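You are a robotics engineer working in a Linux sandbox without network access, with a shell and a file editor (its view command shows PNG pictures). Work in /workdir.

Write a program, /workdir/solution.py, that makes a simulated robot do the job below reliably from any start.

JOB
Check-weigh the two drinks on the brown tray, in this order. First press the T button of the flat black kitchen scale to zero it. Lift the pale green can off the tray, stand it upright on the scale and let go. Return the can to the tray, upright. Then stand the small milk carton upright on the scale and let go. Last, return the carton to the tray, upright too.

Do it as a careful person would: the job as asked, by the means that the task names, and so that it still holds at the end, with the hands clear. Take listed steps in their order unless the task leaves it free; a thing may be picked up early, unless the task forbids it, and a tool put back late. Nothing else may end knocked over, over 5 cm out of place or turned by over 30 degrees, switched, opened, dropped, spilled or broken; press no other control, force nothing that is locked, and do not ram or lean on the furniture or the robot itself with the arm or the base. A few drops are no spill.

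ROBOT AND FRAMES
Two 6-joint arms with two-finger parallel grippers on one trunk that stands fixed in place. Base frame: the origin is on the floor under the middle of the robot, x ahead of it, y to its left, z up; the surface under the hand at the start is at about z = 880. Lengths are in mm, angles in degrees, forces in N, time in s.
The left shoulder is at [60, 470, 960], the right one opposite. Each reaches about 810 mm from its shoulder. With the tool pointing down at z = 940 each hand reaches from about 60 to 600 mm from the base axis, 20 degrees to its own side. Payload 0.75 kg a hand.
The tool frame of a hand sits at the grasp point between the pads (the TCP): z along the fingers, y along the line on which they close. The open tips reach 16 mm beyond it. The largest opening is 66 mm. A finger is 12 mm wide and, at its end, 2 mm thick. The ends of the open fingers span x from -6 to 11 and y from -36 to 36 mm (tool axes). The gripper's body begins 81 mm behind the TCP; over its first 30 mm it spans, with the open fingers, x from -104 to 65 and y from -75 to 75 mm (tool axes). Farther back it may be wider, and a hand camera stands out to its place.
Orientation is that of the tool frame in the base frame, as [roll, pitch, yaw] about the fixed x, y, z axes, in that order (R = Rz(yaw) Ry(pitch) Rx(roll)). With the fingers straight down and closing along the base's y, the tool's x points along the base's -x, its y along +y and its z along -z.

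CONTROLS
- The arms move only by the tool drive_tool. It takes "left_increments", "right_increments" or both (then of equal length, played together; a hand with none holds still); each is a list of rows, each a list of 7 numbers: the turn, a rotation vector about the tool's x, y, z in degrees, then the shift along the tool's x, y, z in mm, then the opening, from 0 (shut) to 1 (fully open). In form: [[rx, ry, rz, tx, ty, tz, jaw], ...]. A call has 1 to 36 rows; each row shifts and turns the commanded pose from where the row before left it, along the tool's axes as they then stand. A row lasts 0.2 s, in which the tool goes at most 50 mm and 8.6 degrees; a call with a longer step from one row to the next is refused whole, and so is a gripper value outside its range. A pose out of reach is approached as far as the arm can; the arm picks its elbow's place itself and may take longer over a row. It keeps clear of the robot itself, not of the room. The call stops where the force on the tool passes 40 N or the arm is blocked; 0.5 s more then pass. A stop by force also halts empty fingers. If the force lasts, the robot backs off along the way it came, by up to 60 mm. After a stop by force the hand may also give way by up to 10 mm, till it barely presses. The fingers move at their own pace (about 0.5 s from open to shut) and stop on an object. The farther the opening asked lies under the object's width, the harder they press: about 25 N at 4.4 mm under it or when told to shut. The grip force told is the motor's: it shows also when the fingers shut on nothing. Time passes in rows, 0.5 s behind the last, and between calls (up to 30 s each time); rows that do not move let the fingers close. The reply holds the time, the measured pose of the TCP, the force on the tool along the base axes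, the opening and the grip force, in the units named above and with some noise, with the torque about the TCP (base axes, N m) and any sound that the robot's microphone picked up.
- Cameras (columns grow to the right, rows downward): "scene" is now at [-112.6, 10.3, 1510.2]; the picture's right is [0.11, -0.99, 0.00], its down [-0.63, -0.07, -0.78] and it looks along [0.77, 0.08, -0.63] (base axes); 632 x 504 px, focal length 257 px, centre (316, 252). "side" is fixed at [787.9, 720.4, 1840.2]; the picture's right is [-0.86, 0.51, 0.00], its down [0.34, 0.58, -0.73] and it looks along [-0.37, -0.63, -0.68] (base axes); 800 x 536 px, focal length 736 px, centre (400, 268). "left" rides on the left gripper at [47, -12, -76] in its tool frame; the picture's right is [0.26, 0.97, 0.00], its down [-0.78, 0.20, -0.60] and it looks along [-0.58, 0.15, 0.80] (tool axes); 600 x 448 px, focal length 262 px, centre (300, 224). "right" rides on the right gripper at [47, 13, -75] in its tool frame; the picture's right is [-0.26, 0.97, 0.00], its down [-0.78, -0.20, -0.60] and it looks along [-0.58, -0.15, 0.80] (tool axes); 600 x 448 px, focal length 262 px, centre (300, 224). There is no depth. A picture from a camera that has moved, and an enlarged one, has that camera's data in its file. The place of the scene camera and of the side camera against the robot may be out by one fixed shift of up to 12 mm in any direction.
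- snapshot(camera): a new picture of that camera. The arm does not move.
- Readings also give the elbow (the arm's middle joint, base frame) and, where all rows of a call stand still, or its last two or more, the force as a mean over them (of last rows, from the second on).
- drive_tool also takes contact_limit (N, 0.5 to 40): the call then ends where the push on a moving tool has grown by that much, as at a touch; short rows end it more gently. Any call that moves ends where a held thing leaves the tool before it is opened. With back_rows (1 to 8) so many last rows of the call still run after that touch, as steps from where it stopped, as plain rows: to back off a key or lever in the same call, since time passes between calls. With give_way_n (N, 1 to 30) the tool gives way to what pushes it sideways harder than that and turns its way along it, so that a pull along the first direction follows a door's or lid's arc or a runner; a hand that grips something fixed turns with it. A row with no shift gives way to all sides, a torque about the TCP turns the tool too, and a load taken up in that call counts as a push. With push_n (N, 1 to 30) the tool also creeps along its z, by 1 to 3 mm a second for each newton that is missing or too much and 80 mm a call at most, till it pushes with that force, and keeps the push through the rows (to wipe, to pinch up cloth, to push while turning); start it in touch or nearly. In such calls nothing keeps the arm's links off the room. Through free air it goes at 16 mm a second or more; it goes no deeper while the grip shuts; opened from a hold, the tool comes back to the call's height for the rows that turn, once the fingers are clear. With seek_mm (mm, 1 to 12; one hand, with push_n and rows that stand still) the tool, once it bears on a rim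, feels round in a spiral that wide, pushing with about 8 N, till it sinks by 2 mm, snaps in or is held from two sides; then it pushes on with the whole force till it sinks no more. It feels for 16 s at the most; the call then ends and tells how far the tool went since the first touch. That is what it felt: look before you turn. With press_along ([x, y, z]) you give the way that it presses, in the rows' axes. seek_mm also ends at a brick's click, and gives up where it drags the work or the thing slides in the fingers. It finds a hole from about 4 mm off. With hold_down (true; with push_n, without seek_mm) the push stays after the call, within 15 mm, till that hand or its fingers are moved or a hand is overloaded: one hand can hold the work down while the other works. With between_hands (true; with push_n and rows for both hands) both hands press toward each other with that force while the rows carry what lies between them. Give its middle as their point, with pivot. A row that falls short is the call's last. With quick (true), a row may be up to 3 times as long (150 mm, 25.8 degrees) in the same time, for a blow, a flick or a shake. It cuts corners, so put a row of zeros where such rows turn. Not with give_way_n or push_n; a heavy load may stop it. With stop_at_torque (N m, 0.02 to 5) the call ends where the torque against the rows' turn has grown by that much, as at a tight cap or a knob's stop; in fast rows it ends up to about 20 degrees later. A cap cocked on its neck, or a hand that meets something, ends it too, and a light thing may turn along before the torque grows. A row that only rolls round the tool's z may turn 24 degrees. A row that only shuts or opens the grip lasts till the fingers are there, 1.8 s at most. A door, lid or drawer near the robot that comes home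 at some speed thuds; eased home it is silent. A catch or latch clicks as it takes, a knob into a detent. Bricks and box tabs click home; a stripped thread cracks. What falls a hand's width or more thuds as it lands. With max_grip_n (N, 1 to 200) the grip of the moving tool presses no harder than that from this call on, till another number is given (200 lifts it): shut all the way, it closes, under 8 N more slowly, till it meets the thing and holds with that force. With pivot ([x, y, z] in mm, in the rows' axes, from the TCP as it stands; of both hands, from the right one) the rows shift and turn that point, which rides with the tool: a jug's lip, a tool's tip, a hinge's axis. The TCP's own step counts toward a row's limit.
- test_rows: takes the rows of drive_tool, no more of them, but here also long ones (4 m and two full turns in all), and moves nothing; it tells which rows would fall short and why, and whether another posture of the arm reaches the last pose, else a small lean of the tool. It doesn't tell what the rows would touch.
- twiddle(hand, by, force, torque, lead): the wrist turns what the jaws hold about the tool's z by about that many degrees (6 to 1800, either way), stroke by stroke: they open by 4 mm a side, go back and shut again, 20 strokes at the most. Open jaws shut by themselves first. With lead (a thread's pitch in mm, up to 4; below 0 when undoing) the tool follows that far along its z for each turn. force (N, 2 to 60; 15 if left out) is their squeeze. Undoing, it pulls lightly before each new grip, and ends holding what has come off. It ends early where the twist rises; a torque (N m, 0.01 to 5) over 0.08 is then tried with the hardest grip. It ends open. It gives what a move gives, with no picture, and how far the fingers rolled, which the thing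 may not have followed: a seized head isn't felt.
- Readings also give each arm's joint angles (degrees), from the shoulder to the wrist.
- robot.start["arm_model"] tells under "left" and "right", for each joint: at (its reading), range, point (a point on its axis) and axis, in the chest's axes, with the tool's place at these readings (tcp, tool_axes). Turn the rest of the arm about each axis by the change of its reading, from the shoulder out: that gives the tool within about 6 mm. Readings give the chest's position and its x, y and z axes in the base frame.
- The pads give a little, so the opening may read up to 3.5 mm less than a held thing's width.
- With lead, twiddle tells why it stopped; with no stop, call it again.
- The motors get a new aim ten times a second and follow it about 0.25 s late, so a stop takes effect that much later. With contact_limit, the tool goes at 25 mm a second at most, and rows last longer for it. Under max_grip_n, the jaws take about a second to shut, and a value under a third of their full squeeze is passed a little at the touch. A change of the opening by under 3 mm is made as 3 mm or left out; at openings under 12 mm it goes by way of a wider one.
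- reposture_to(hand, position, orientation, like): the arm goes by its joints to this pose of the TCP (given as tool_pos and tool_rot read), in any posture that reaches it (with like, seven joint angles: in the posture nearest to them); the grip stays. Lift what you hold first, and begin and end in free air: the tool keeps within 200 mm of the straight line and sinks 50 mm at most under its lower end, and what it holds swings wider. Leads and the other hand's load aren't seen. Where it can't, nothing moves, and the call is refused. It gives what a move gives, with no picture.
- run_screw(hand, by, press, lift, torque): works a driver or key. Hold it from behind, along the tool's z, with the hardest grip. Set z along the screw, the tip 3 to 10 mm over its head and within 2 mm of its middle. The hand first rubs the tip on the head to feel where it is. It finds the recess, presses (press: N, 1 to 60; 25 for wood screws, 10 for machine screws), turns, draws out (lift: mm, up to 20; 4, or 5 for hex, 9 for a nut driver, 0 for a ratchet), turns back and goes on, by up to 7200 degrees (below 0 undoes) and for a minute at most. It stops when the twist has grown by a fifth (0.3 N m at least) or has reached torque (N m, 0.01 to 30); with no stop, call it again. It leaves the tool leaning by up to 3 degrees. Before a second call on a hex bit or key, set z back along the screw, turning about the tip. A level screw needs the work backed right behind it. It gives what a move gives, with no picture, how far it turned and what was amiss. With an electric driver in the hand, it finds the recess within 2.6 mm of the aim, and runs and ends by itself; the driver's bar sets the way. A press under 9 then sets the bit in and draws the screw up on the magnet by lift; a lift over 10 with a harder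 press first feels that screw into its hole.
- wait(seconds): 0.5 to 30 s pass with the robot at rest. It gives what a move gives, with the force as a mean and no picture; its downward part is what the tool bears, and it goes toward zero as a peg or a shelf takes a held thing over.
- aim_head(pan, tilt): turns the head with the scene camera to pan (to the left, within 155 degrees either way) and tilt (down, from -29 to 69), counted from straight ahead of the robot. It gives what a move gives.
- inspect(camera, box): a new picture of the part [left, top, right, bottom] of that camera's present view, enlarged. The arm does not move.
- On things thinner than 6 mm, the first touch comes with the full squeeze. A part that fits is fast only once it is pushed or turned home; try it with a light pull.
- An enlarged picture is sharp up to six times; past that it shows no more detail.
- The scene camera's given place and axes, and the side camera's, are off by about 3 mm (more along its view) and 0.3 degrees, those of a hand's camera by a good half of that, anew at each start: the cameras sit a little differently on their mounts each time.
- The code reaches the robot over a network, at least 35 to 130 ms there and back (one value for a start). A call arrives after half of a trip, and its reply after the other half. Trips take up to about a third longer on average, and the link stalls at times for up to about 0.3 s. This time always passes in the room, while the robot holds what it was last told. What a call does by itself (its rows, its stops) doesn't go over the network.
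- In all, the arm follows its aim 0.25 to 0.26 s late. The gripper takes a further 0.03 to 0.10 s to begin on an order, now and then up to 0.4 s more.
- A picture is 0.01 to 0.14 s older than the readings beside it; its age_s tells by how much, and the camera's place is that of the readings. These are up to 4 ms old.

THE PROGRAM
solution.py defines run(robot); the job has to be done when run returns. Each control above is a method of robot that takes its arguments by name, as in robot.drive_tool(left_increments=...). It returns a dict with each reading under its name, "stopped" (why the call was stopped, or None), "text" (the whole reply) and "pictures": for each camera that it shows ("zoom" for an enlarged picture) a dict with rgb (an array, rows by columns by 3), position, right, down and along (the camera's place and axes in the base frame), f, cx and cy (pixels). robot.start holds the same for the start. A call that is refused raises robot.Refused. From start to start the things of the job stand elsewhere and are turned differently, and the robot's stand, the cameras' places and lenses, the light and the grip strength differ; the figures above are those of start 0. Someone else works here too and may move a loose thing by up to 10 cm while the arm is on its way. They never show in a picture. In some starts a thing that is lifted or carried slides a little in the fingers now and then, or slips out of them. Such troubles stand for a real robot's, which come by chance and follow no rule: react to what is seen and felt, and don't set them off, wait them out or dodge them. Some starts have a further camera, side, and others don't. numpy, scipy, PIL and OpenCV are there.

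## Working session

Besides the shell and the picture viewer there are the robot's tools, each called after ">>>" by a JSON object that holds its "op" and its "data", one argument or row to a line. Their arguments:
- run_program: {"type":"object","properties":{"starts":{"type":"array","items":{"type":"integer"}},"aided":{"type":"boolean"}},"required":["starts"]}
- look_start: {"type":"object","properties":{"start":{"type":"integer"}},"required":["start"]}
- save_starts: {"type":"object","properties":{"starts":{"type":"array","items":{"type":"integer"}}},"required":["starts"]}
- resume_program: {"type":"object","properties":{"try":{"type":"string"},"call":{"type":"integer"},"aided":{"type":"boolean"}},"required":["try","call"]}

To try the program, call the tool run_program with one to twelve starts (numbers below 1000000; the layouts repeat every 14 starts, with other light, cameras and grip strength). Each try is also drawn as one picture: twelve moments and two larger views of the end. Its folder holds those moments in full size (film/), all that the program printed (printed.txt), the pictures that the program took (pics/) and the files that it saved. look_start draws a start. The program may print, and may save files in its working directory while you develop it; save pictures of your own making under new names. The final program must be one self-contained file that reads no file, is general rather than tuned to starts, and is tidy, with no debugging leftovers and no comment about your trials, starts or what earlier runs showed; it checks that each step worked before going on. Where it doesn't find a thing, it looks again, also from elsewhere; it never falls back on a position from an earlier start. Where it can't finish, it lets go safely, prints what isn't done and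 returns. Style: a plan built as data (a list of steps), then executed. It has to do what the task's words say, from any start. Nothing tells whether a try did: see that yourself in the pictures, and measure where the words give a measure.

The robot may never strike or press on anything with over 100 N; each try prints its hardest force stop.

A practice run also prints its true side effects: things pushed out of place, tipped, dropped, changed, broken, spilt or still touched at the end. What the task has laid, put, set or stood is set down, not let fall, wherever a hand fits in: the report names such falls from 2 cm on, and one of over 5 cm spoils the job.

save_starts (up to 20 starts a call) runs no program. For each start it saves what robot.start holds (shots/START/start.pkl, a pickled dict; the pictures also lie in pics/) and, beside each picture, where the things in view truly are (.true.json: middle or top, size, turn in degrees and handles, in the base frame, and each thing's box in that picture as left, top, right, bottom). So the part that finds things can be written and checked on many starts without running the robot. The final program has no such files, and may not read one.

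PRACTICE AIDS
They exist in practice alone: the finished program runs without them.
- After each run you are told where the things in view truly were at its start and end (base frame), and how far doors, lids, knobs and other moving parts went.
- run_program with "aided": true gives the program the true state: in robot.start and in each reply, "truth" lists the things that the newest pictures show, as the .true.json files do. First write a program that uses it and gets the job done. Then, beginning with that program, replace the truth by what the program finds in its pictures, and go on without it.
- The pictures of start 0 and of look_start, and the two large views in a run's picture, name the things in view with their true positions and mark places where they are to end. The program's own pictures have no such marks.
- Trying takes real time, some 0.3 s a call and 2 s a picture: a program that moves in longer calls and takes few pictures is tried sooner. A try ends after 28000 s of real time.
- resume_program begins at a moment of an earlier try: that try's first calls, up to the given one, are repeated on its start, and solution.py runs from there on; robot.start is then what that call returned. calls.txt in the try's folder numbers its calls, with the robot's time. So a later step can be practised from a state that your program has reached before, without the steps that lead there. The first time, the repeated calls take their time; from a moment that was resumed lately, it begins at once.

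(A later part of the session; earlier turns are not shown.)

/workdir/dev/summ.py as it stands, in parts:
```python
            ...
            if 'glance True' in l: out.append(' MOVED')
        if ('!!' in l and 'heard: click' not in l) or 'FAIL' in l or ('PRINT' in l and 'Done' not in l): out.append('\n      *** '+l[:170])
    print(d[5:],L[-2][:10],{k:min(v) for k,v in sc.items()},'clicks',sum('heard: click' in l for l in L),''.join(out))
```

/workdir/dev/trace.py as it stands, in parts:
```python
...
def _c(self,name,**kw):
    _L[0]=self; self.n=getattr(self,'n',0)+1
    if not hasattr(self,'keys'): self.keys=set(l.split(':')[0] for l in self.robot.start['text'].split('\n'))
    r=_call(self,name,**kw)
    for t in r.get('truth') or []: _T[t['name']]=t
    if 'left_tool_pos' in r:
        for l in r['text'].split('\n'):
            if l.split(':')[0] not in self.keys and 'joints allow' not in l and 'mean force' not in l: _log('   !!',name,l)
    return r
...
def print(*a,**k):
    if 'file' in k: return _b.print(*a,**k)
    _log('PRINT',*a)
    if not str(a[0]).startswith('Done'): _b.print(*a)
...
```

>>> {"op": "run_program", "data": {
  "starts": [78,100,101,102,103,104,105,106,107,108,109,110],
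  "aided": true
}}

```text
start 78: the program ran to its end; ended at 310 s after 179 calls; force stops 0; side effects: none; picture: runs/015_start78/film.png
truly, at the start (base frame, mm): kitchen scale tare button middle [338.0, -125.0, 899.0], slid to -0.0 (shut 0.0, open 2.0); empty soda can middle [480.0, 120.0, 945.0], turned -90.0 degrees; kitchen scale middle [440.0, -114.0, 889.0], turned -117.0 degrees; mess tray middle [480.0, 170.0, 890.0], turned 0.0 degrees; chocolate milk carton middle [480.0, 250.0, 933.0], turned -90.0 degrees
truly, at the end (base frame, mm): kitchen scale tare button middle [338.0, -126.0, 899.0], slid to -0.0 (shut 0.0, open 2.0); empty soda can middle [480.0, 104.0, 945.0], turned -78.0 degrees; kitchen scale middle [440.0, -114.0, 889.0], turned -116.0 degrees; mess tray middle [480.0, 170.0, 890.0], turned 0.0 degrees; chocolate milk carton middle [488.0, 239.0, 933.0], turned -92.0 degrees; orange middle [366.0, -609.0, 921.0], turned -101.0 degrees; orange middle [440.0, -628.0, 919.0], turned -52.0 degrees; orange middle [354.0, -685.0, 918.0], turned -39.0 degrees
truly, parts that move: kitchen scale tare button slides from 0 (shut) to 2 (open) mm: -0 at the start, -0 to 0.9 on the way, -0 at the end; bread bin lid turns from 0 (shut) to 78 (open) degrees: -0 at the start, -0 to -0 on the way, -0 at the end
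Trying again: the left hand does not see the can where it was.

start 100: the program ran to its end; ended at 368 s after 198 calls; force stops 1, the hardest at 40 N; side effects: none; picture: runs/015_start100/film.png
truly, at the start (base frame, mm): kitchen scale tare button middle [543.0, -273.0, 899.0], slid to -0.0 (shut 0.0, open 2.0); empty soda can middle [480.0, 120.0, 945.0], turned -90.0 degrees; kitchen scale middle [477.0, -195.0, 889.0], turned 8.0 degrees; mess tray middle [480.0, 170.0, 890.0], turned 0.0 degrees; chocolate milk carton middle [480.0, 250.0, 933.0], turned -90.0 degrees; orange middle [354.0, -685.0, 918.0], turned -39.0 degrees; orange middle [356.0, -782.0, 920.0], turned -171.0 degrees; orange middle [366.0, -610.0, 921.0], turned -101.0 degrees; orange middle [451.0, -708.0, 919.0], turned 135.0 degrees; orange crate middle [440.0, -770.0, 935.0], turned -94.0 degrees; orange middle [335.0, -854.0, 919.0], turned 124.0 degrees; orange middle [453.0, -780.0, 920.0], turned 53.0 degrees; orange middle [440.0, -628.0, 919.0], turned -52.0 degrees; orange middle [440.0, -865.0, 920.0], turned -141.0 degrees; orange middle [340.0, -941.0, 921.0], turned -107.0 degrees; orange middle [542.0, -617.0, 921.0], turned 125.0 degrees
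truly, at the end (base frame, mm): kitchen scale tare button middle [543.0, -273.0, 899.0], slid to -0.0 (shut 0.0, open 2.0); empty soda can middle [449.0, 112.0, 945.0], turned -90.0 degrees; kitchen scale middle [477.0, -195.0, 889.0], turned 8.0 degrees; mess tray middle [480.0, 170.0, 890.0], turned 0.0 degrees; chocolate milk carton middle [422.0, 238.0, 933.0], turned -84.0 degrees; orange middle [366.0, -610.0, 921.0], turned -101.0 degrees; orange middle [354.0, -685.0, 918.0], turned -39.0 degrees; orange middle [440.0, -628.0, 919.0], turned -52.0 degrees
truly, parts that move: kitchen scale tare button slides from 0 (shut) to 2 (open) mm: -0 at the start, -0 to 2 on the way, -0 at the end; bread bin lid turns from 0 (shut) to 78 (open) degrees: -0 at the start, -0 to -0 on the way, -0 at the end; third island back left drawer slides from 0 (shut) to 260 (open) mm: 0 at the start, 0 to 0 on the way, 0 at the end
Trying again: the left hand does not see the carton where it was.
Trying again: the left arm was stopped: stopped in row 3 (left hand): the force on the tool passed its limit at 40 N (the readings are from after the stop); the commanded pose is now the measured one.

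start 101: the program ran to its end; ended at 287 s after 163 calls; force stops 0; side effects: none; picture: runs/015_start101/film.png
truly, at the start (base frame, mm): kitchen scale tare button middle [463.0, -124.0, 899.0], slid to -0.0 (shut 0.0, open 2.0); empty soda can middle [480.0, 20.0, 945.0], turned -90.0 degrees; kitchen scale middle [384.0, -189.0, 889.0], turned 97.0 degrees; mess tray middle [480.0, 70.0, 890.0], turned 0.0 degrees; chocolate milk carton middle [480.0, 150.0, 933.0], turned -90.0 degrees; orange middle [366.0, -709.0, 921.0], turned -101.0 degrees; orange middle [354.0, -785.0, 918.0], turned -39.0 degrees; orange middle [440.0, -728.0, 919.0], turned -52.0 degrees; orange middle [356.0, -882.0, 920.0], turned -171.0 degrees; orange middle [451.0, -808.0, 919.0], turned 135.0 degrees; orange crate middle [440.0, -870.0, 935.0], turned -94.0 degrees; orange middle [453.0, -880.0, 920.0], turned 53.0 degrees; orange middle [543.0, -717.0, 921.0], turned 125.0 degrees; orange middle [336.0, -954.0, 919.0], turned 124.0 degrees; orange middle [440.0, -965.0, 920.0], turned -141.0 degrees; third island back left drawer middle [395.0, -675.0, 724.0], slid to 0.0 (shut 0.0, open 260.0)
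truly, at the end (base frame, mm): kitchen scale tare button middle [463.0, -124.0, 899.0], slid to -0.0 (shut 0.0, open 2.0); empty soda can middle [485.0, 23.0, 945.0], turned -91.0 degrees; kitchen scale middle [384.0, -189.0, 889.0], turned 97.0 degrees; mess tray middle [480.0, 70.0, 890.0], turned 0.0 degrees; chocolate milk carton middle [484.0, 130.0, 933.0], turned -104.0 degrees; salad spinner crank middle [284.0, 700.0, 947.0], turned to 0.0 degrees (shut 0.0, open 360.0); orange middle [366.0, -709.0, 921.0], turned -101.0 degrees
truly, parts that move: kitchen scale tare button slides from 0 (shut) to 2 (open) mm: -0 at the start, -0 to 2 on the way, -0 at the end; third island back left drawer slides from 0 (shut) to 260 (open) mm: 0 at the start, 0 to 0 on the way, 0 at the end; salad spinner crank turns from 0 (shut) to 360 (open) degrees: 0 at the start, 0 to 0 on the way, 0 at the end

start 102: the program ran to its end; ended at 298 s after 162 calls; force stops 0; side effects: none; picture: runs/015_start102/film.png
truly, at the start (base frame, mm): kitchen scale tare button middle [345.0, -69.0, 899.0], slid to -0.0 (shut 0.0, open 2.0); empty soda can middle [480.0, 120.0, 945.0], turned -90.0 degrees; kitchen scale middle [392.0, -160.0, 889.0], turned 175.0 degrees; mess tray middle [480.0, 170.0, 890.0], turned 0.0 degrees; chocolate milk carton middle [480.0, 250.0, 933.0], turned -90.0 degrees
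truly, at the end (base frame, mm): kitchen scale tare button middle [345.0, -69.0, 899.0], slid to -0.0 (shut 0.0, open 2.0); empty soda can middle [452.0, 111.0, 945.0], turned -166.0 degrees; kitchen scale middle [392.0, -160.0, 889.0], turned 175.0 degrees; mess tray middle [480.0, 170.0, 890.0], turned 0.0 degrees; chocolate milk carton middle [483.0, 235.0, 933.0], turned -155.0 degrees; orange middle [366.0, -610.0, 921.0], turned -101.0 degrees; orange middle [440.0, -628.0, 919.0], turned -52.0 degrees; orange middle [354.0, -685.0, 918.0], turned -39.0 degrees
truly, parts that move: kitchen scale tare button slides from 0 (shut) to 2 (open) mm: -0 at the start, -0 to 2 on the way, -0 at the end; third island back left drawer slides from 0 (shut) to 260 (open) mm: 0 at the start, 0 to 0 on the way, 0 at the end

start 103: the program ran to its end; ended at 347 s after 197 calls; force stops 0; side effects: tray was pushed out of place; picture: runs/015_start103/film.png
truly, at the start (base frame, mm): kitchen scale tare button middle [357.0, -57.0, 899.0], slid to -0.0 (shut 0.0, open 2.0); empty soda can middle [480.0, 70.0, 945.0], turned -90.0 degrees; kitchen scale middle [413.0, -142.0, 889.0], turned -179.0 degrees; mess tray middle [480.0, 120.0, 890.0], turned 0.0 degrees; chocolate milk carton middle [480.0, 200.0, 933.0], turned -90.0 degrees
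truly, at the end (base frame, mm): kitchen scale tare button middle [357.0, -57.0, 899.0], slid to -0.0 (shut 0.0, open 2.0); empty soda can middle [537.0, 256.0, 945.0], turned -136.0 degrees; kitchen scale middle [413.0, -142.0, 889.0], turned -179.0 degrees; mess tray middle [575.0, 304.0, 890.0], turned -30.0 degrees; chocolate milk carton middle [451.0, 303.0, 933.0], turned -88.0 degrees; orange middle [366.0, -660.0, 921.0], turned -101.0 degrees; orange middle [440.0, -678.0, 919.0], turned -52.0 degrees
truly, parts that move: kitchen scale tare button slides from 0 (shut) to 2 (open) mm: -0 at the start, -0 to 2 on the way, -0 at the end; salad spinner crank turns from 0 (shut) to 360 (open) degrees: 0 at the start, 0 to 0 on the way, 0 at the end

start 104: the program ran to its end; ended at 418 s after 227 calls; force stops 2, the hardest at 40 N; side effects: none; picture: runs/015_start104/film.png
truly, at the start (base frame, mm): kitchen scale tare button middle [386.0, -205.0, 899.0], slid to -0.0 (shut 0.0, open 2.0); empty soda can middle [530.0, 120.0, 945.0], turned -90.0 degrees; kitchen scale middle [483.0, -172.0, 889.0], turned -104.0 degrees; mess tray middle [530.0, 170.0, 890.0], turned 0.0 degrees; chocolate milk carton middle [530.0, 250.0, 933.0], turned -90.0 degrees
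truly, at the end (base frame, mm): kitchen scale tare button middle [387.0, -205.0, 899.0], slid to -0.0 (shut 0.0, open 2.0); empty soda can middle [442.0, 105.0, 945.0], turned -125.0 degrees; kitchen scale middle [483.0, -172.0, 889.0], turned -104.0 degrees; mess tray middle [530.0, 170.0, 890.0], turned 0.0 degrees; chocolate milk carton middle [473.0, 231.0, 933.0], turned -97.0 degrees; orange middle [416.0, -610.0, 921.0], turned -101.0 degrees; orange middle [404.0, -685.0, 918.0], turned -39.0 degrees; orange middle [490.0, -628.0, 919.0], turned -52.0 degrees
truly, parts that move: kitchen scale tare button slides from 0 (shut) to 2 (open) mm: -0 at the start, -0 to 2 on the way, -0 at the end; third island back left drawer slides from 0 (shut) to 260 (open) mm: 0 at the start, 0 to 0 on the way, 0 at the end; bread bin lid turns from 0 (shut) to 78 (open) degrees: -0 at the start, -0 to -0 on the way, -0 at the end
Trying again: the left arm was stopped: stopped in row 3 (left hand): the force on the tool passed its limit at 40 N (the readings are from after the stop); the commanded pose is now the measured one.
Trying again: the left arm was stopped: stopped in row 3 (left hand): the force on the tool passed its limit at 40 N (the readings are from after the stop); the commanded pose is now the measured one.

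start 105: the program ran to its end; ended at 309 s after 172 calls; force stops 0; side effects: none; picture: runs/015_start105/film.png
truly, at the start (base frame, mm): kitchen scale tare button middle [445.0, -100.0, 899.0], slid to -0.0 (shut 0.0, open 2.0); empty soda can middle [480.0, 20.0, 945.0], turned -90.0 degrees; kitchen scale middle [478.0, -197.0, 889.0], turned 166.0 degrees; mess tray middle [480.0, 70.0, 890.0], turned 0.0 degrees; chocolate milk carton middle [480.0, 150.0, 933.0], turned -90.0 degrees
truly, at the end (base frame, mm): kitchen scale tare button middle [445.0, -100.0, 899.0], slid to -0.0 (shut 0.0, open 2.0); empty soda can middle [483.0, 22.0, 945.0], turned -114.0 degrees; kitchen scale middle [478.0, -197.0, 889.0], turned 166.0 degrees; mess tray middle [480.0, 70.0, 890.0], turned 0.0 degrees; chocolate milk carton middle [390.0, 113.0, 933.0], turned -132.0 degrees; salad spinner crank middle [284.0, 700.0, 947.0], turned to 0.0 degrees (shut 0.0, open 360.0); orange middle [366.0, -709.0, 921.0], turned -101.0 degrees
truly, parts that move: kitchen scale tare button slides from 0 (shut) to 2 (open) mm: -0 at the start, -0 to 2 on the way, -0 at the end; salad spinner crank turns from 0 (shut) to 360 (open) degrees: 0 at the start, 0 to 0 on the way, 0 at the end; salad spinner lid turns from 0 (shut) to 105 (open) degrees: -0 at the start, -0 to -0 on the way, -0 at the end; bread bin lid turns from 0 (shut) to 78 (open) degrees: -0 at the start, -0 to -0 on the way, -0 at the end

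start 106: the program ran to its end; ended at 309 s after 170 calls; force stops 0; side effects: none; picture: runs/015_start106/film.png
truly, at the start (base frame, mm): kitchen scale tare button middle [338.0, -125.0, 899.0], slid to -0.0 (shut 0.0, open 2.0); empty soda can middle [480.0, 120.0, 945.0], turned -90.0 degrees; kitchen scale middle [440.0, -114.0, 889.0], turned -117.0 degrees; mess tray middle [480.0, 170.0, 890.0], turned 0.0 degrees; chocolate milk carton middle [480.0, 250.0, 933.0], turned -90.0 degrees
truly, at the end (base frame, mm): kitchen scale tare button middle [338.0, -125.0, 899.0], slid to -0.0 (shut 0.0, open 2.0); empty soda can middle [468.0, 121.0, 945.0], turned -91.0 degrees; kitchen scale middle [440.0, -114.0, 889.0], turned -117.0 degrees; mess tray middle [480.0, 170.0, 890.0], turned 0.0 degrees; chocolate milk carton middle [470.0, 237.0, 933.0], turned -93.0 degrees; orange middle [366.0, -609.0, 921.0], turned -101.0 degrees; orange middle [440.0, -628.0, 919.0], turned -52.0 degrees; orange middle [354.0, -685.0, 918.0], turned -39.0 degrees
truly, parts that move: kitchen scale tare button slides from 0 (shut) to 2 (open) mm: -0 at the start, -0 to 2 on the way, -0 at the end; bread bin lid turns from 0 (shut) to 78 (open) degrees: -0 at the start, -0 to -0 on the way, -0 at the end

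start 107: the program ran to its end; ended at 284 s after 162 calls; force stops 0; side effects: none; picture: runs/015_start107/film.png
truly, at the start (base frame, mm): kitchen scale tare button middle [410.0, -364.0, 899.0], slid to -0.0 (shut 0.0, open 2.0); empty soda can middle [480.0, 20.0, 945.0], turned -90.0 degrees; kitchen scale middle [387.0, -265.0, 889.0], turned -20.0 degrees; mess tray middle [480.0, 70.0, 890.0], turned 0.0 degrees; chocolate milk carton middle [480.0, 150.0, 933.0], turned -90.0 degrees
truly, at the end (base frame, mm): kitchen scale tare button middle [410.0, -364.0, 899.0], slid to -0.0 (shut 0.0, open 2.0); empty soda can middle [483.0, 22.0, 945.0], turned -90.0 degrees; kitchen scale middle [387.0, -265.0, 889.0], turned -20.0 degrees; mess tray middle [480.0, 70.0, 890.0], turned 0.0 degrees; chocolate milk carton middle [365.0, 139.0, 933.0], turned -118.0 degrees; salad spinner crank middle [284.0, 700.0, 947.0], turned to 0.0 degrees (shut 0.0, open 360.0); orange middle [366.0, -709.0, 921.0], turned -101.0 degrees
truly, parts that move: kitchen scale tare button slides from 0 (shut) to 2 (open) mm: -0 at the start, -0 to 2 on the way, -0 at the end; salad spinner crank turns from 0 (shut) to 360 (open) degrees: 0 at the start, 0 to 0 on the way, 0 at the end; salad spinner lid turns from 0 (shut) to 105 (open) degrees: -0 at the start, -0 to -0 on the way, -0 at the end; third island back left drawer slides from 0 (shut) to 260 (open) mm: 0 at the start, 0 to 0 on the way, 0 at the end; bread bin lid turns from 0 (shut) to 78 (open) degrees: -0 at the start, -0 to -0 on the way, -0 at the end

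start 108: the program ran to its end; ended at 298 s after 166 calls; force stops 0; side effects: none; picture: runs/015_start108/film.png
truly, at the start (base frame, mm): kitchen scale tare button middle [429.0, -57.0, 899.0], slid to -0.0 (shut 0.0, open 2.0); empty soda can middle [480.0, 120.0, 945.0], turned -90.0 degrees; kitchen scale middle [352.0, -124.0, 889.0], turned 98.0 degrees; mess tray middle [480.0, 170.0, 890.0], turned 0.0 degrees; chocolate milk carton middle [480.0, 250.0, 933.0], turned -90.0 degrees
truly, at the end (base frame, mm): kitchen scale tare button middle [429.0, -57.0, 899.0], slid to -0.0 (shut 0.0, open 2.0); empty soda can middle [475.0, 104.0, 945.0], turned -108.0 degrees; kitchen scale middle [352.0, -124.0, 889.0], turned 98.0 degrees; mess tray middle [480.0, 170.0, 890.0], turned 0.0 degrees; chocolate milk carton middle [483.0, 236.0, 933.0], turned -93.0 degrees; orange middle [366.0, -609.0, 921.0], turned -101.0 degrees; orange middle [440.0, -628.0, 919.0], turned -52.0 degrees; orange middle [354.0, -685.0, 918.0], turned -39.0 degrees
truly, parts that move: kitchen scale tare button slides from 0 (shut) to 2 (open) mm: -0 at the start, -0 to 2 on the way, -0 at the end

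start 109: the program ran to its end; ended at 381 s after 211 calls; force stops 2, the hardest at 40 N; side effects: none; picture: runs/015_start109/film.png
truly, at the start (base frame, mm): kitchen scale tare button middle [393.0, -222.0, 899.0], slid to -0.0 (shut 0.0, open 2.0); empty soda can middle [480.0, 120.0, 945.0], turned -90.0 degrees; kitchen scale middle [459.0, -144.0, 889.0], turned -73.0 degrees; mess tray middle [480.0, 170.0, 890.0], turned 0.0 degrees; chocolate milk carton middle [480.0, 250.0, 933.0], turned -90.0 degrees
truly, at the end (base frame, mm): kitchen scale tare button middle [393.0, -222.0, 899.0], slid to -0.0 (shut 0.0, open 2.0); empty soda can middle [448.0, 110.0, 945.0], turned -93.0 degrees; kitchen scale middle [459.0, -144.0, 889.0], turned -73.0 degrees; mess tray middle [480.0, 170.0, 890.0], turned 0.0 degrees; chocolate milk carton middle [424.0, 238.0, 933.0], turned -83.0 degrees; orange middle [366.0, -609.0, 921.0], turned -101.0 degrees; orange middle [354.0, -685.0, 918.0], turned -39.0 degrees; orange middle [440.0, -628.0, 919.0], turned -52.0 degrees
truly, parts that move: kitchen scale tare button slides from 0 (shut) to 2 (open) mm: -0 at the start, -0 to 2 on the way, -0 at the end; bread bin lid turns from 0 (shut) to 78 (open) degrees: -0 at the start, -0 to -0 on the way, -0 at the end; third island back left drawer slides from 0 (shut) to 260 (open) mm: 0 at the start, 0 to 0 on the way, 0 at the end
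Trying again: the left hand does not see the can where it was.
Trying again: the left arm was stopped: stopped in row 3 (left hand): the force on the tool passed its limit at 40 N (the readings are from after the stop); the commanded pose is now the measured one.
Trying again: the left arm was stopped: stopped in row 3 (left hand): the force on the tool passed its limit at 40 N (the readings are from after the stop); the commanded pose is now the measured one.

start 110: the program ran to its end; ended at 166 s after 104 calls; force stops 0; side effects: none; picture: runs/015_start110/film.png
truly, at the start (base frame, mm): kitchen scale tare button middle [557.0, -240.0, 899.0], slid to -0.0 (shut 0.0, open 2.0); empty soda can middle [530.0, 120.0, 945.0], turned -90.0 degrees; kitchen scale middle [472.0, -184.0, 889.0], turned 24.0 degrees; mess tray middle [530.0, 170.0, 890.0], turned 0.0 degrees; chocolate milk carton middle [530.0, 250.0, 933.0], turned -90.0 degrees; orange middle [404.0, -685.0, 918.0], turned -39.0 degrees; orange middle [406.0, -782.0, 920.0], turned -171.0 degrees; orange middle [416.0, -609.0, 921.0], turned -101.0 degrees; orange middle [386.0, -854.0, 919.0], turned 124.0 degrees; orange middle [501.0, -708.0, 919.0], turned 135.0 degrees; orange crate middle [490.0, -770.0, 935.0], turned -94.0 degrees; orange middle [490.0, -628.0, 919.0], turned -52.0 degrees; orange middle [503.0, -780.0, 920.0], turned 53.0 degrees; orange middle [490.0, -865.0, 920.0], turned -141.0 degrees; orange middle [390.0, -940.0, 921.0], turned -107.0 degrees; orange middle [593.0, -617.0, 921.0], turned 125.0 degrees
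truly, at the end (base frame, mm): kitchen scale tare button middle [557.0, -240.0, 899.0], slid to -0.0 (shut 0.0, open 2.0); empty soda can middle [466.0, -216.0, 959.0], turned -138.0 degrees; kitchen scale middle [472.0, -184.0, 889.0], turned 24.0 degrees; mess tray middle [530.0, 170.0, 890.0], turned 0.0 degrees; chocolate milk carton middle [530.0, 250.0, 933.0], turned -90.0 degrees; orange middle [416.0, -609.0, 921.0], turned -101.0 degrees; orange middle [404.0, -685.0, 918.0], turned -39.0 degrees; orange middle [490.0, -628.0, 919.0], turned -52.0 degrees
truly, parts that move: kitchen scale tare button slides from 0 (shut) to 2 (open) mm: -0 at the start, -0 to 2 on the way, -0 at the end; third island back left drawer slides from 0 (shut) to 260 (open) mm: 0 at the start, 0 to 0 on the way, 0 at the end; bread bin lid turns from 0 (shut) to 78 (open) degrees: -0 at the start, -0 to -0 on the way, -0 at the end
Trying again: the right hand does not see the can where it was.
Stopped: the scale cannot be found. Not done: return the can to the tray; stand the carton on the scale and let go; return the carton to the tray; check that both drinks stand on the tray.
```

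```bash
cd /workdir; python3 dev/summ.py runs/015_start{103,104,109,100,110} | cut -c1-150
```

```text
015_start103   347 #197 {'carton': 0.55, 'scale': 0.71, 'can': 0.63} clicks 2 
   can r51/55 w58.4 at[ 1.  -2.1 -0.7] carried z911 tilt2 -> w57.1 touch +4/4
   can r16/48 w59.2 at[ 1.2 -1.   1.4] carried z917 tilt0 -> w59.2 touch -3/6
   carton l0/48 w56.7 at[1.  1.1 1.8] carried z924 tilt0 -> w56.7 touch -2/6
   carton l-60/48 w56.7 at[ 0.3 -1.6  0.1] carried z889 tilt19 -> w56.3 touch +28/3
   carton l-8/48 w56.7 at[1.5 0.6 1. ] carried z923 tilt0 -> w56.7 touch -1/6
015_start104   418 #227 {'carton': 0.56, 'scale': 0.64, 'can': 0.63} clicks 1 
   can l2/40 w60.3 at[ 1.3 -0.5  4. ] carried z920 tilt0 -> w60.3 touch -2/5
   can r46/55 w58.4 at[ 0.  -0.4 -0.8] carried z913 tilt1 -> w58.4 touch +4/5
   can r9/55 w58.4 at[-0.7 -1.6 -1.3] carried z918 tilt2 -> w57.9 touch +3/4
   carton l1/62 w56.8 at[-1.  -0.3 -0.7] carried z920 tilt1 -> w56.8 touch +6/4
   carton l-32/62 w56.9 at[0.3 1.2 4.4]
      ***   304 #168    !! drive_tool stops so far: 1, the hardest at 40 N
      ***   304 #168    !! drive_tool stopped in row 3 (left hand): the force on the tool passed its limit at 40 N (the readings are from after the st
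      ***   304 #168 PRINT Trying again: the left arm was stopped: stopped in row 3 (left hand): the force on the tool passed its limit at 40 N (the r
      ***   306 #169    !! drive_tool stops so far: 1, the hardest at 40 N
      ***   308 #170    !! drive_tool stops so far: 1, the hardest at 40 N
      ***   310 #171    !! drive_tool stops so far: 1, the hardest at 40 N
      ***   311 #172    !! drive_tool stops so far: 1, the hardest at 40 N
      ***   313 #173    !! drive_tool stops so far: 1, the hardest at 40 N
      ***   314 #174    !! drive_tool stops so far: 1, the hardest at 40 N
      ***   318 #175    !! drive_tool stops so far: 1, the hardest at 40 N
      ***   323 #176    !! drive_tool stops so far: 1, the hardest at 40 N
      ***   324 #177    !! reposture_to stops so far: 1, the hardest at 40 N
      ***   325 #178    !! drive_tool stops so far: 1, the hardest at 40 N
   carton l-30/62
      ***   331 #181    !! drive_tool stops so far: 1, the hardest at 40 N
      ***   334 #183    !! drive_tool stops so far: 1, the hardest at 40 N
      ***   336 #185    !! drive_tool stops so far: 1, the hardest at 40 N
      ***   340 #187    !! drive_tool stops so far: 1, the hardest at 40 N
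      ***   342 #188    !! drive_tool stops so far: 1, the hardest at 40 N w56.9 at[0.  0.8 4.6]
      ***   344 #189    !! drive_tool stops so far: 1, the hardest at 40 N
      ***   345 #190    !! drive_tool stops so far: 2, the hardest at 40 N
      ***   345 #190    !! drive_tool stopped in row 3 (left hand): the force on the tool passed its limit at 40 N (the readings are from after the st
      ***   345 #190 PRINT Trying again: the left arm was stopped: stopped in row 3 (left hand): the force on the tool passed its limit at 40 N (the r
      ***   348 #191    !! drive_tool stops so far: 2, the hardest at 40 N
      ***   349 #192    !! drive_tool stops so far: 2, the hardest at 40 N
      ***   351 #193    !! drive_tool stops so far: 2, the hardest at 40 N
      ***   352 #194    !! drive_tool stops so far: 2, the hardest at 40 N
      ***   354 #195    !! drive_tool stops so far: 2, the hardest at 40 N
      ***   358 #196    !! drive_tool stops so far: 2, the hardest at 40 N
      ***   363 #197    !! drive_tool stops so far: 2, the hardest at 40 N
      ***   363 #198    !! reposture_to stops so far: 2, the hardest at 40 N
      ***   365 #199    !! drive_tool stops so far: 2, the hardest at 40 N
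   carton l-29/62
      ***   371 #202    !! drive_tool stops so far: 2, the hardest at 40 N
      ***   373 #204    !! drive_tool stops so far: 2, the hardest at 40 N
      ***   376 #206    !! drive_tool stops so far: 2, the hardest at 40 N
      ***   379 #208    !! drive_tool stops so far: 2, the hardest at 40 N
      ***   382 #209    !! drive_tool stops so far: 2, the hardest at 40 N w57.2 at[ 0.6  0.8 -0.2]
      ***   384 #210    !! drive_tool stops so far: 2, the hardest at 40 N
      ***   392 #211    !! drive_tool stops so far: 2, the hardest at 40 N
      ***   394 #212    !! drive_tool stops so far: 2, the hardest at 40 N carried z916 tilt1 -> w56.8
      ***   398 #215    !! drive_tool stops so far: 2, the hardest at 40 N
      ***   400 #216    !! drive_tool stops so far: 2, the hardest at 40 N
      ***   401 #217    !! drive_tool stops so far: 2, the hardest at 40 N
      ***   403 #218    !! drive_tool stops so far: 2, the hardest at 40 N
      ***   404 #219    !! drive_tool stops so far: 2, the hardest at 40 N
      ***   406 #220    !! drive_tool stops so far: 2, the hardest at 40 N touch +10/3
      ***   409 #221    !! drive_tool stops so far: 2, the hardest at 40 N
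      ***   412 #222    !! drive_tool stops so far: 2, the hardest at 40 N
      ***   413 #223    !! drive_tool stops so far: 2, the hardest at 40 N
      ***   416 #224    !! drive_tool stops so far: 2, the hardest at 40 N
      ***   418 #225    !! drive_tool stops so far: 2, the hardest at 40 N
015_start109   380 #211 {'carton': 0.56, 'scale': 0.64, 'can': 0.62} clicks 1 
   can l-1/62
      ***    86 #56   sight FAIL can 0.24 0.62 true [526.  98. 884.] yaw -90 tilt 0
      ***    86 #56 PRINT Trying again: the left hand does not see the can where it was.
   can l-13/62 w58.1 at[ 0.6 -3.2  0.6] carried z922 tilt0 -> w58.1 touch +0/2
   can r15/55 w58.1 at[-0.8  0.  -1.2] carried z919 tilt0 -> w58.1 touch +2/1
   carton l1/55 w56.9 at[-2.4 -1.3 -3.9] carried z918 tilt1 -> w56.9 touch +6/2
   carton l-42/55 w56.9 at[ 0.4  0.4 -0.4]
      ***   259 #146    !! drive_tool stops so far: 1, the hardest at 40 N
      ***   259 #146    !! drive_tool stopped in row 3 (left hand): the force on the tool passed its limit at 40 N (the readings are from after the st
      ***   259 #146 PRINT Trying again: the left arm was stopped: stopped in row 3 (left hand): the force on the tool passed its limit at 40 N (the r
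      ***   262 #147    !! drive_tool stops so far: 1, the hardest at 40 N
      ***   263 #148    !! drive_tool stops so far: 1, the hardest at 40 N
      ***   265 #149    !! drive_tool stops so far: 1, the hardest at 40 N
      ***   267 #150    !! drive_tool stops so far: 1, the hardest at 40 N
      ***   268 #151    !! drive_tool stops so far: 1, the hardest at 40 N
      ***   270 #152    !! drive_tool stops so far: 1, the hardest at 40 N
      ***   271 #153    !! drive_tool stops so far: 1, the hardest at 40 N
      ***   274 #154    !! drive_tool stops so far: 1, the hardest at 40 N
      ***   280 #155    !! drive_tool stops so far: 1, the hardest at 40 N
      ***   280 #156    !! reposture_to stops so far: 1, the hardest at 40 N
      ***   282 #157    !! drive_tool stops so far: 1, the hardest at 40 N
   carton l-41/55
      ***   287 #160    !! drive_tool stops so far: 1, the hardest at 40 N
      ***   290 #162    !! drive_tool stops so far: 1, the hardest at 40 N
      ***   292 #164    !! drive_tool stops so far: 1, the hardest at 40 N
      ***   296 #166    !! drive_tool stops so far: 1, the hardest at 40 N
      ***   298 #167    !! drive_tool stops so far: 1, the hardest at 40 N w56.9 at[ 1.   2.6 -0.7]
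      ***   300 #168    !! drive_tool stops so far: 1, the hardest at 40 N
      ***   301 #169    !! drive_tool stops so far: 2, the hardest at 40 N
      ***   301 #169    !! drive_tool stopped in row 3 (left hand): the force on the tool passed its limit at 40 N (the readings are from after the st
      ***   301 #169 PRINT Trying again: the left arm was stopped: stopped in row 3 (left hand): the force on the tool passed its limit at 40 N (the r
      ***   304 #170    !! drive_tool stops so far: 2, the hardest at 40 N
      ***   305 #171    !! drive_tool stops so far: 2, the hardest at 40 N
      ***   307 #172    !! drive_tool stops so far: 2, the hardest at 40 N
      ***   308 #173    !! drive_tool stops so far: 2, the hardest at 40 N
      ***   310 #174    !! drive_tool stops so far: 2, the hardest at 40 N
      ***   312 #175    !! drive_tool stops so far: 2, the hardest at 40 N
      ***   313 #176    !! drive_tool stops so far: 2, the hardest at 40 N
      ***   317 #177    !! drive_tool stops so far: 2, the hardest at 40 N
      ***   322 #178    !! drive_tool stops so far: 2, the hardest at 40 N
      ***   322 #179    !! reposture_to stops so far: 2, the hardest at 40 N
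      ***   324 #180    !! drive_tool stops so far: 2, the hardest at 40 N
   carton l-39/55
      ***   329 #183    !! drive_tool stops so far: 2, the hardest at 40 N
      ***   332 #185    !! drive_tool stops so far: 2, the hardest at 40 N
      ***   334 #187    !! drive_tool stops so far: 2, the hardest at 40 N
      ***   338 #189    !! drive_tool stops so far: 2, the hardest at 40 N
      ***   340 #190    !! drive_tool stops so far: 2, the hardest at 40 N w56.9 at[-0.1  0.4  3.1]
      ***   342 #191    !! drive_tool stops so far: 2, the hardest at 40 N
      ***   350 #192    !! drive_tool stops so far: 2, the hardest at 40 N
      ***   352 #193    !! drive_tool stops so far: 2, the hardest at 40 N carried z926 tilt1 -> w56.9
      ***   356 #196    !! drive_tool stops so far: 2, the hardest at 40 N
      ***   357 #197    !! drive_tool stops so far: 2, the hardest at 40 N
      ***   359 #198    !! drive_tool stops so far: 2, the hardest at 40 N
      ***   360 #199    !! drive_tool stops so far: 2, the hardest at 40 N
      ***   362 #200    !! drive_tool stops so far: 2, the hardest at 40 N
      ***   364 #201    !! drive_tool stops so far: 2, the hardest at 40 N
      ***   365 #202    !! drive_tool stops so far: 2, the hardest at 40 N
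      ***   367 #203    !! drive_tool stops so far: 2, the hardest at 40 N
      ***   368 #204    !! drive_tool stops so far: 2, the hardest at 40 N touch -3/6
      ***   372 #205    !! drive_tool stops so far: 2, the hardest at 40 N
      ***   374 #206    !! drive_tool stops so far: 2, the hardest at 40 N
      ***   376 #207    !! drive_tool stops so far: 2, the hardest at 40 N
      ***   379 #208    !! drive_tool stops so far: 2, the hardest at 40 N
      ***   380 #209    !! drive_tool stops so far: 2, the hardest at 40 N
015_start100   368 #198 {'carton': 0.56, 'scale': 0.72, 'can': 0.56} clicks 1 
   can r42/74 w57.5 at[ 0.1  0.2 -0. ] carried z918 tilt0 -> w57.5 touch +2/5
   can r9/55 w58.1 at[-0.4  2.2  0.9] carried z919 tilt0 -> w58.1 touch +1/3
   carton l1/68
      ***   195 #110   sight FAIL carton 0.50 0.54 true [480. 250. 884.] yaw -90 tilt 0
      ***   195 #110 PRINT Trying again: the left hand does not see the carton where it was.
   carton l1/62 w56.8 at[ 0.4 -0.7 -0.1] carried z919 tilt0 -> w56.8 touch +1/4
   carton l-44/68 w56.8 at[-0.6  2.5  0.8]
      ***   284 #155    !! drive_tool stops so far: 1, the hardest at 40 N
      ***   284 #155    !! drive_tool stopped in row 3 (left hand): the force on the tool passed its limit at 40 N (the readings are from after the st
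      ***   284 #155 PRINT Trying again: the left arm was stopped: stopped in row 3 (left hand): the force on the tool passed its limit at 40 N (the r
      ***   287 #156    !! drive_tool stops so far: 1, the hardest at 40 N
      ***   288 #157    !! drive_tool stops so far: 1, the hardest at 40 N
      ***   290 #158    !! drive_tool stops so far: 1, the hardest at 40 N
      ***   292 #159    !! drive_tool stops so far: 1, the hardest at 40 N
      ***   293 #160    !! drive_tool stops so far: 1, the hardest at 40 N
      ***   295 #161    !! drive_tool stops so far: 1, the hardest at 40 N
      ***   296 #162    !! drive_tool stops so far: 1, the hardest at 40 N
      ***   299 #163    !! drive_tool stops so far: 1, the hardest at 40 N
      ***   303 #164    !! drive_tool stops so far: 1, the hardest at 40 N
      ***   308 #165    !! drive_tool stops so far: 1, the hardest at 40 N
      ***   308 #166    !! reposture_to stops so far: 1, the hardest at 40 N
      ***   310 #167    !! drive_tool stops so far: 1, the hardest at 40 N
   carton l-43/68
      ***   316 #170    !! drive_tool stops so far: 1, the hardest at 40 N
      ***   318 #172    !! drive_tool stops so far: 1, the hardest at 40 N
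      ***   321 #174    !! drive_tool stops so far: 1, the hardest at 40 N
      ***   322 #176    !! drive_tool stops so far: 1, the hardest at 40 N
      ***   324 #177    !! drive_tool stops so far: 1, the hardest at 40 N
      ***   327 #178    !! drive_tool stops so far: 1, the hardest at 40 N
      ***   330 #179    !! drive_tool stops so far: 1, the hardest at 40 N w56.8 at[-1.2 -0.3  0.1]
      ***   332 #180    !! drive_tool stops so far: 1, the hardest at 40 N
      ***   340 #181    !! drive_tool stops so far: 1, the hardest at 40 N
      ***   342 #182    !! drive_tool stops so far: 1, the hardest at 40 N carried z923 tilt3 -> w56.8
      ***   346 #185    !! drive_tool stops so far: 1, the hardest at 40 N
      ***   348 #186    !! drive_tool stops so far: 1, the hardest at 40 N
      ***   349 #187    !! drive_tool stops so far: 1, the hardest at 40 N
      ***   351 #188    !! drive_tool stops so far: 1, the hardest at 40 N
      ***   352 #189    !! drive_tool stops so far: 1, the hardest at 40 N
      ***   354 #190    !! drive_tool stops so far: 1, the hardest at 40 N
      ***   355 #191    !! drive_tool stops so far: 1, the hardest at 40 N touch +2/4
      ***   359 #192    !! drive_tool stops so far: 1, the hardest at 40 N
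      ***   362 #193    !! drive_tool stops so far: 1, the hardest at 40 N
      ***   363 #194    !! drive_tool stops so far: 1, the hardest at 40 N
      ***   367 #195    !! drive_tool stops so far: 1, the hardest at 40 N
      ***   368 #196    !! drive_tool stops so far: 1, the hardest at 40 N
015_start110   166 #104 {'carton': 0.6, 'scale': 0.73, 'can': 0.64} clicks 1 
   can l2/74 w57.7 at[ 1.2 -0.5 -0.5] carried z919 tilt0 -> w57.7 touch +1/6
   can r1/55
      ***   145 #86   sight FAIL can 0.19 0.60 true [ 466. -216.  898.] yaw -138 tilt 0
      ***   145 #86 PRINT Trying again: the right hand does not see the can where it was.
      ***   166 #104 PRINT Stopped: the scale cannot be found. Not done: return the can to the tray; stand the carton on the scale and let go; return 
```

```bash
cd /workdir; grep -h -B7 -A2 "passed its limit" runs/015_start104/trace.txt | sed 's/  */ /g' | cut -c1-210 | head -24; echo; grep -h -B4 -A3 "heard: click" runs/015_start78/trace.txt | sed 's/  */ /g' | cut -c1-160
```

```text
 294 #163 follow l J1.0 out 569 dq [ -1.6 8.8 -12.9] err q [0.03, 0.04, 0.08] cmd [-0.01, -1.35, -0.62] err [-0. 0.7 -1.5] learnt [-0.11, -0.63]
 294 #164 sight left carton 0.65 0.53 vs exp [ 0. -0.1 0.1] yaw -34.0 
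 294 #164 trim [-52.8 0.4 -28.6] [-1.4 0.2 -0.7] [ 63. 51. 0. 38. -40. 44. 52.]
 298 #165 follow l J1.0 out 568 dq [-0.4 1. 9.8] err q [-0.1, 0.1, 0.47] cmd [-0.02, -1.37, -0.65] err [ 0.4 1.1 -4.4] learnt [-0.11, -0.71]
 301 #166 jaws left 0.5 14 -> 56.9 12.8 at [0.3 1.2 4.4] [-0. 0.3 -0. ]
 303 #167 follow l J0.5 out 573 dq [ 1.2 0.8 -7. ] err q [-0.0, -0.32, -0.07] cmd [0.02, -2.11, -1.27] err [-0.2 -0.5 4.8] learnt [-0.11, -0.46]
 304 #168 !! drive_tool stops so far: 1, the hardest at 40 N
 304 #168 !! drive_tool stopped in row 3 (left hand): the force on the tool passed its limit at 40 N (the readings are from after the stop); the commanded pose is now the measured one
 304 #168 PRINT Trying again: the left arm was stopped: stopped in row 3 (left hand): the force on the tool passed its limit at 40 N (the readings are from after the stop); the commanded pose is now the measure
 306 #169 !! drive_tool stops so far: 1, the hardest at 40 N
 306 #169 sink z 953.9 f 2.9
--
 340 #187 !! drive_tool stops so far: 1, the hardest at 40 N
 340 #187 follow l J1.0 out 564 dq [-0.1 1.3 9.3] err q [-0.03, 0.42, -0.26] cmd [0.03, -1.3, -0.42] err [ 0.4 0.7 -4.6] learnt [0.0, -0.94]
 342 #188 !! drive_tool stops so far: 1, the hardest at 40 N
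 342 #188 jaws left 0.5 14 -> 56.9 12.6 at [0. 0.8 4.6] [-0.3 0.5 0.1]
 344 #189 !! drive_tool stops so far: 1, the hardest at 40 N
 344 #189 follow l J0.5 out 570 dq [ 0.9 0.2 -5.7] err q [-0.01, -0.18, -0.13] cmd [0.05, -2.16, -0.75] err [-0.2 0. 2.5] learnt [0.0, -0.8]
 345 #190 !! drive_tool stops so far: 2, the hardest at 40 N
 345 #190 !! drive_tool stopped in row 3 (left hand): the force on the tool passed its limit at 40 N (the readings are from after the stop); the commanded pose is now the measured one
 345 #190 PRINT Trying again: the left arm was stopped: stopped in row 3 (left hand): the force on the tool passed its limit at 40 N (the readings are from after the stop); the commanded pose is now the measure
 348 #191 !! drive_tool stops so far: 2, the hardest at 40 N
 348 #191 sink z 953.1 f 4.9

 60 #39 follow r J0.0 out 359 dq [ 0.1 6.3 -0.6] err q [0.04, -0.06, 0.09] cmd [-0.06, -0.58, -0.48] err [-0.9 -1.6 -0.8] learnt [0.07, -0.24]
 60 #40 sight right scale 0.68 0.37 vs exp [ 0.3 1.7 -1.5] yaw -116.6 
 62 #41 follow r J0.0 out 364 dq [ 0.1 2.2 -0. ] err q [-0.08, 0.19, -0.1] cmd [-0.03, 0.16, -0.95] err [ 0.1 -1.1 -1.5] learnt [0.07, -0.39]
 64 #42 sink z 921.3 f 3.1
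 65 #43 !! drive_tool heard: click
 65 #43 sink z 920.3 f 5.7
 67 #44 sink z 918.8 f 8.9
 70 #45 follow r J0.0 out 299 dq [ -0.3 -20.7 -2.7] err q [-0.19, 0.43, -0.15] cmd [-0.04, -0.54, -0.48] err [ 1.1 -0.1 -2.2] learnt [-0.28, -0.39]
```

View /workdir/runs/015_start103/film.png

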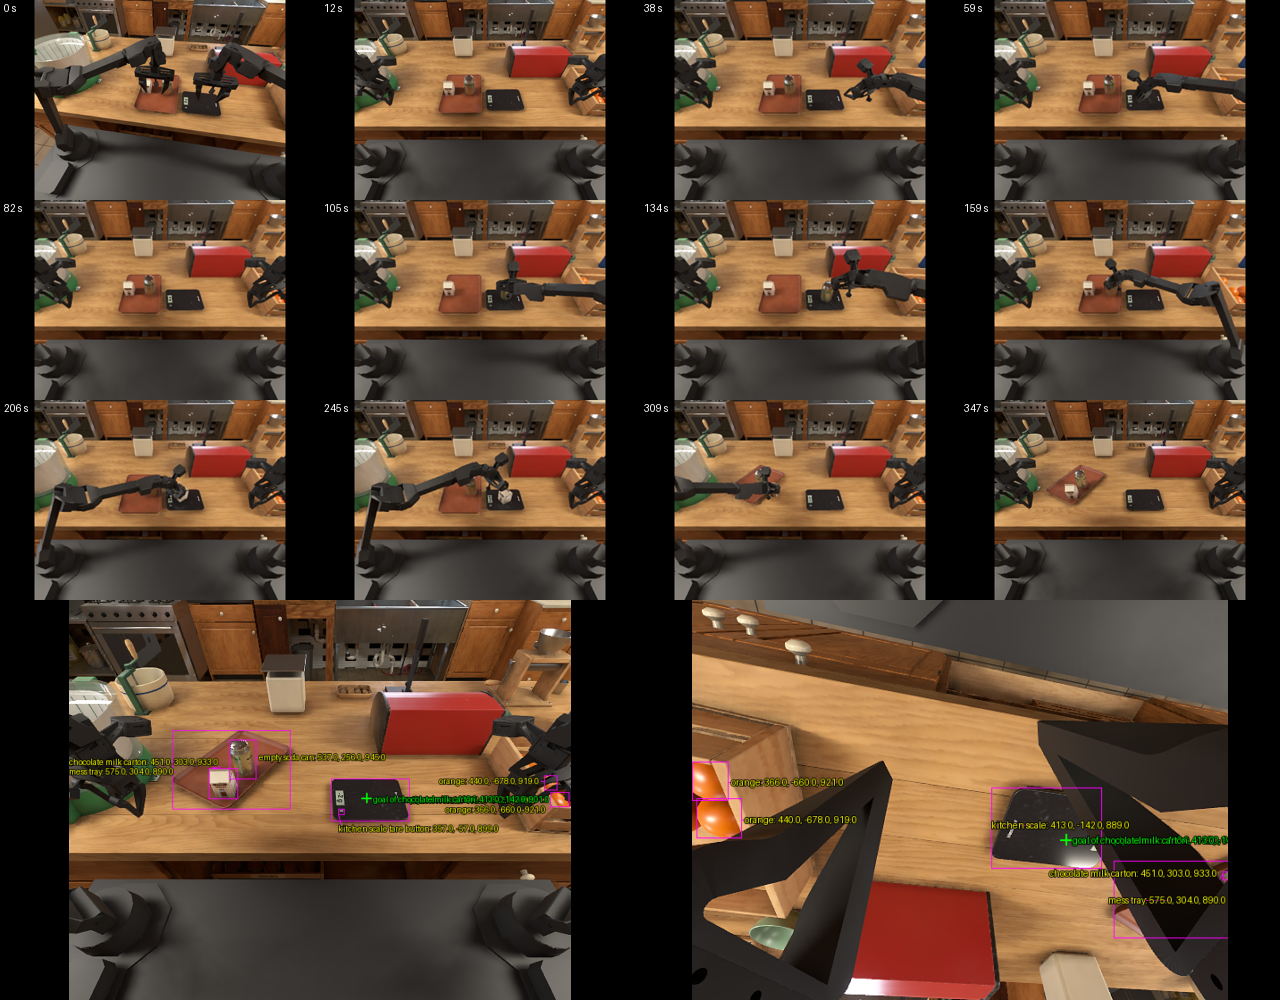

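```bash
cd /workdir; sed -i "s/and 'mean force' not in l/and 'mean force' not in l and 'stops so far' not in l/" dev/trace.py; sed -i "s/if ('!!' in l and 'heard: click' not in l)/if ('!!' in l and 'heard: click' not in l and 'so far' not in l)/" dev/summ.py; awk '/take carton/{c++} c==2' runs/015_start103/trace.txt | sed 's/  */ /g' | cut -c1-250 | head -24; grep -n click runs/015_start103/trace.txt; ls runs/015_start103/film
```

```text
 236 #136 take carton left az -60 48
 242 #138 sight left carton 0.64 0.71 vs exp [6.9 4.5 0.4] yaw -60.3 
 245 #139 follow l J1.0 out 517 dq [ -1. 14. -15.] err q [0.01, 0.25, -0.13] cmd [0.08, -1.41, -0.35] err [-0.7 0.6 -3.6] learnt [-0.4, -0.78]
 245 #140 sight left carton 0.65 0.58 vs exp [-3.5 1.1 -0.8] yaw -60.2 ('off', array([ 0.4, 0.3, -0.1, 1.5, 1.1, -1.4, 13.2, -4.9, 2.1]))
 247 #141 follow l J1.0 out 545 dq [ 0.1 7.8 -8.2] err q [-0.03, 0.27, -0.11] cmd [0.07, -1.59, -0.3] err [-0.3 0.1 -3.2] learnt [-0.4, -1.0]
 247 #142 sight left carton 0.66 0.57 vs exp [-0.2 -0. 0.8] yaw -60.2 
 247 #142 trim [-42.4 -0.1 -38.4] [0.2 0.5 0. ] [60. 42. 0. 46. 2. 43. -2.]
 250 #143 follow l J1.0 out 545 dq [0.1 0.8 9.8] err q [0.06, 0.01, -0.08] cmd [0.09, -1.7, -0.26] err [-1.5 -0.5 -0.1] learnt [-0.4, -1.0]
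 253 #144 jaws left 0.5 14 -> 56.7 13.0 at [ 0.3 -1.6 0.1] [ 0.3 0.2 -0.1]
 255 #145 follow l J0.5 out 548 dq [ 0.6 0.1 -4.7] err q [-0.09, -0.22, 0.02] cmd [0.06, -2.37, -0.66] err [-0.7 0.7 1.6] learnt [-0.4, -0.83]
 263 #146 !! drive_tool heard: click
 265 #147 follow l J0.5 out 368 dq [-16.8 -35.3 57.9] err q [0.16, -0.42, 0.09] cmd [0.1, -1.58, -0.62] err [-1.5 -1.6 2.8] learnt [-0.4, -0.49]
 265 #148 low tray 0.10 0.74 [491.9 104. 878.1]
 265 #148 low tray 0.31 0.43 [536.3 21.7 879. ]
 265 #149 glance False tray [496. 118.] 0 0.31/0.43 | scale [ 427. -150.] -179 0.74/1.00 | carton [ 420. -151.] -60 0.66/0.57 true [480. 181. 889.] yaw -100 tilt 19 | can [489. 57.] 0 0.65/1.00 true [536. 255. 884.] yaw -136 tilt 0
 265 #149 set down [495.4 183.7 884. ] az -9 tcp z 945.9 width 56.3 [ 44. 7. 0. 109. -50. 31. 71.]
 269 #150 follow l J0.5 out 368 dq [-0.2 3.1 2.5] err q [0.35, -1.44, -1.04] cmd [-0.19, -0.57, -0.31] err [ 2.2 -6.6 19.9] learnt [-0.4, -0.01]
 270 #151 sink z 974.6 f 16.2
 272 #152 sink z 974.3 f 18.3
 273 #153 sink z 974.2 f 20.3
 275 #154 follow l J0.5 out 367 dq [ 0. -0. 0.] err q [-0.07, -0.1, -0.08] cmd [-0.11, -1.18, -0.42] err [-0.1 -0.2 0.6] learnt [-0.4, -0.01]
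 277 #155 jaws left 1.0 200 -> 65.9 0.1 
 281 #156 follow l J1.0 out 366 dq [ 0. -5.1 -7.2] err q [-0.04, 0.58, 0.06] cmd [-0.11, -0.69, -0.03] err [ 0.2 -0.4 -5.9] learnt [-0.87, -0.01]
 283 #157 follow l J1.0 out 300 dq [ 9.2 -14.7 7.7] err q [-0.08, -0.11, 0.32] cmd [-0.11, -0.82, -0.06] err [-0.5 1. -1.5] learnt [-0.78, -0.01]
23:   71 #46    !! drive_tool heard: click
120:  263 #146    !! drive_tool heard: click
00_0s.png
01_12s.png
02_38s.png
03_59s.png
04_82s.png
05_105s.png
06_134s.png
07_159s.png
08_206s.png
09_245s.png
10_309s.png
11_347s.png
```

```bash
cd /workdir; grep -E "low scale" runs/015_start110/trace.txt | head -8; ls runs/015_start110/pics | grep zoom.png | tail -16 | tr '\n' ' '; cat > solution.py <<'E'
def run(robot):
    def tb(r): return [{k:v for k,v in t.items() if k in('name','centre','slid','value','joint','position')} for t in r.get('truth',[]) if 'button' in t['name']]
    r=robot.snapshot(camera='right'); print([t for t in r['truth'] if 'button' in t['name']])
    robot.inspect(camera='right',box=[230,150,390,270])
    for k in range(3):
        r=robot.drive_tool(right_increments=[[0,0,0,1.4,0,2.6,0]]+[[0]*7]*3); print(r['right_tool_pos'],r['right_mean force'],[l for l in r['text'].split('\n') if 'heard' in l])
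        r=robot.inspect(camera='right',box=[230,150,390,270]); print([t.get('centre') for t in r['truth'] if 'button' in t['name']])
E
```

```text
  110 #66     low scale 0.76 0.36 [ 481.5 -187.2  877. ]
  110 #66     low scale 0.74 0.35 [ 483.  -187.3  876.1]
  152 #91     low scale 0.50 1.00 [ 482.4 -187.6  875.5]
  152 #91     low scale 0.49 1.00 [ 483.7 -187.6  874.4]
  152 #92     low scale 0.49 1.00 [ 482.2 -188.   874.8]
  156 #96     low scale 0.50 1.00 [ 481.8 -188.1  875.7]
  156 #96     low scale 0.50 1.00 [ 483.7 -188.   874.3]
  156 #97     low scale 0.50 1.00 [ 482.6 -189.3  874. ]
043_zoom.png 064_zoom.png 065_zoom.png 081_zoom.png 082_zoom.png 101_zoom.png 102_zoom.png 111_zoom.png 112_zoom.png 113_zoom.png 117_zoom.png 118_zoom.png 119_zoom.png 122_zoom.png 123_zoom.png 124_zoom.png 
```

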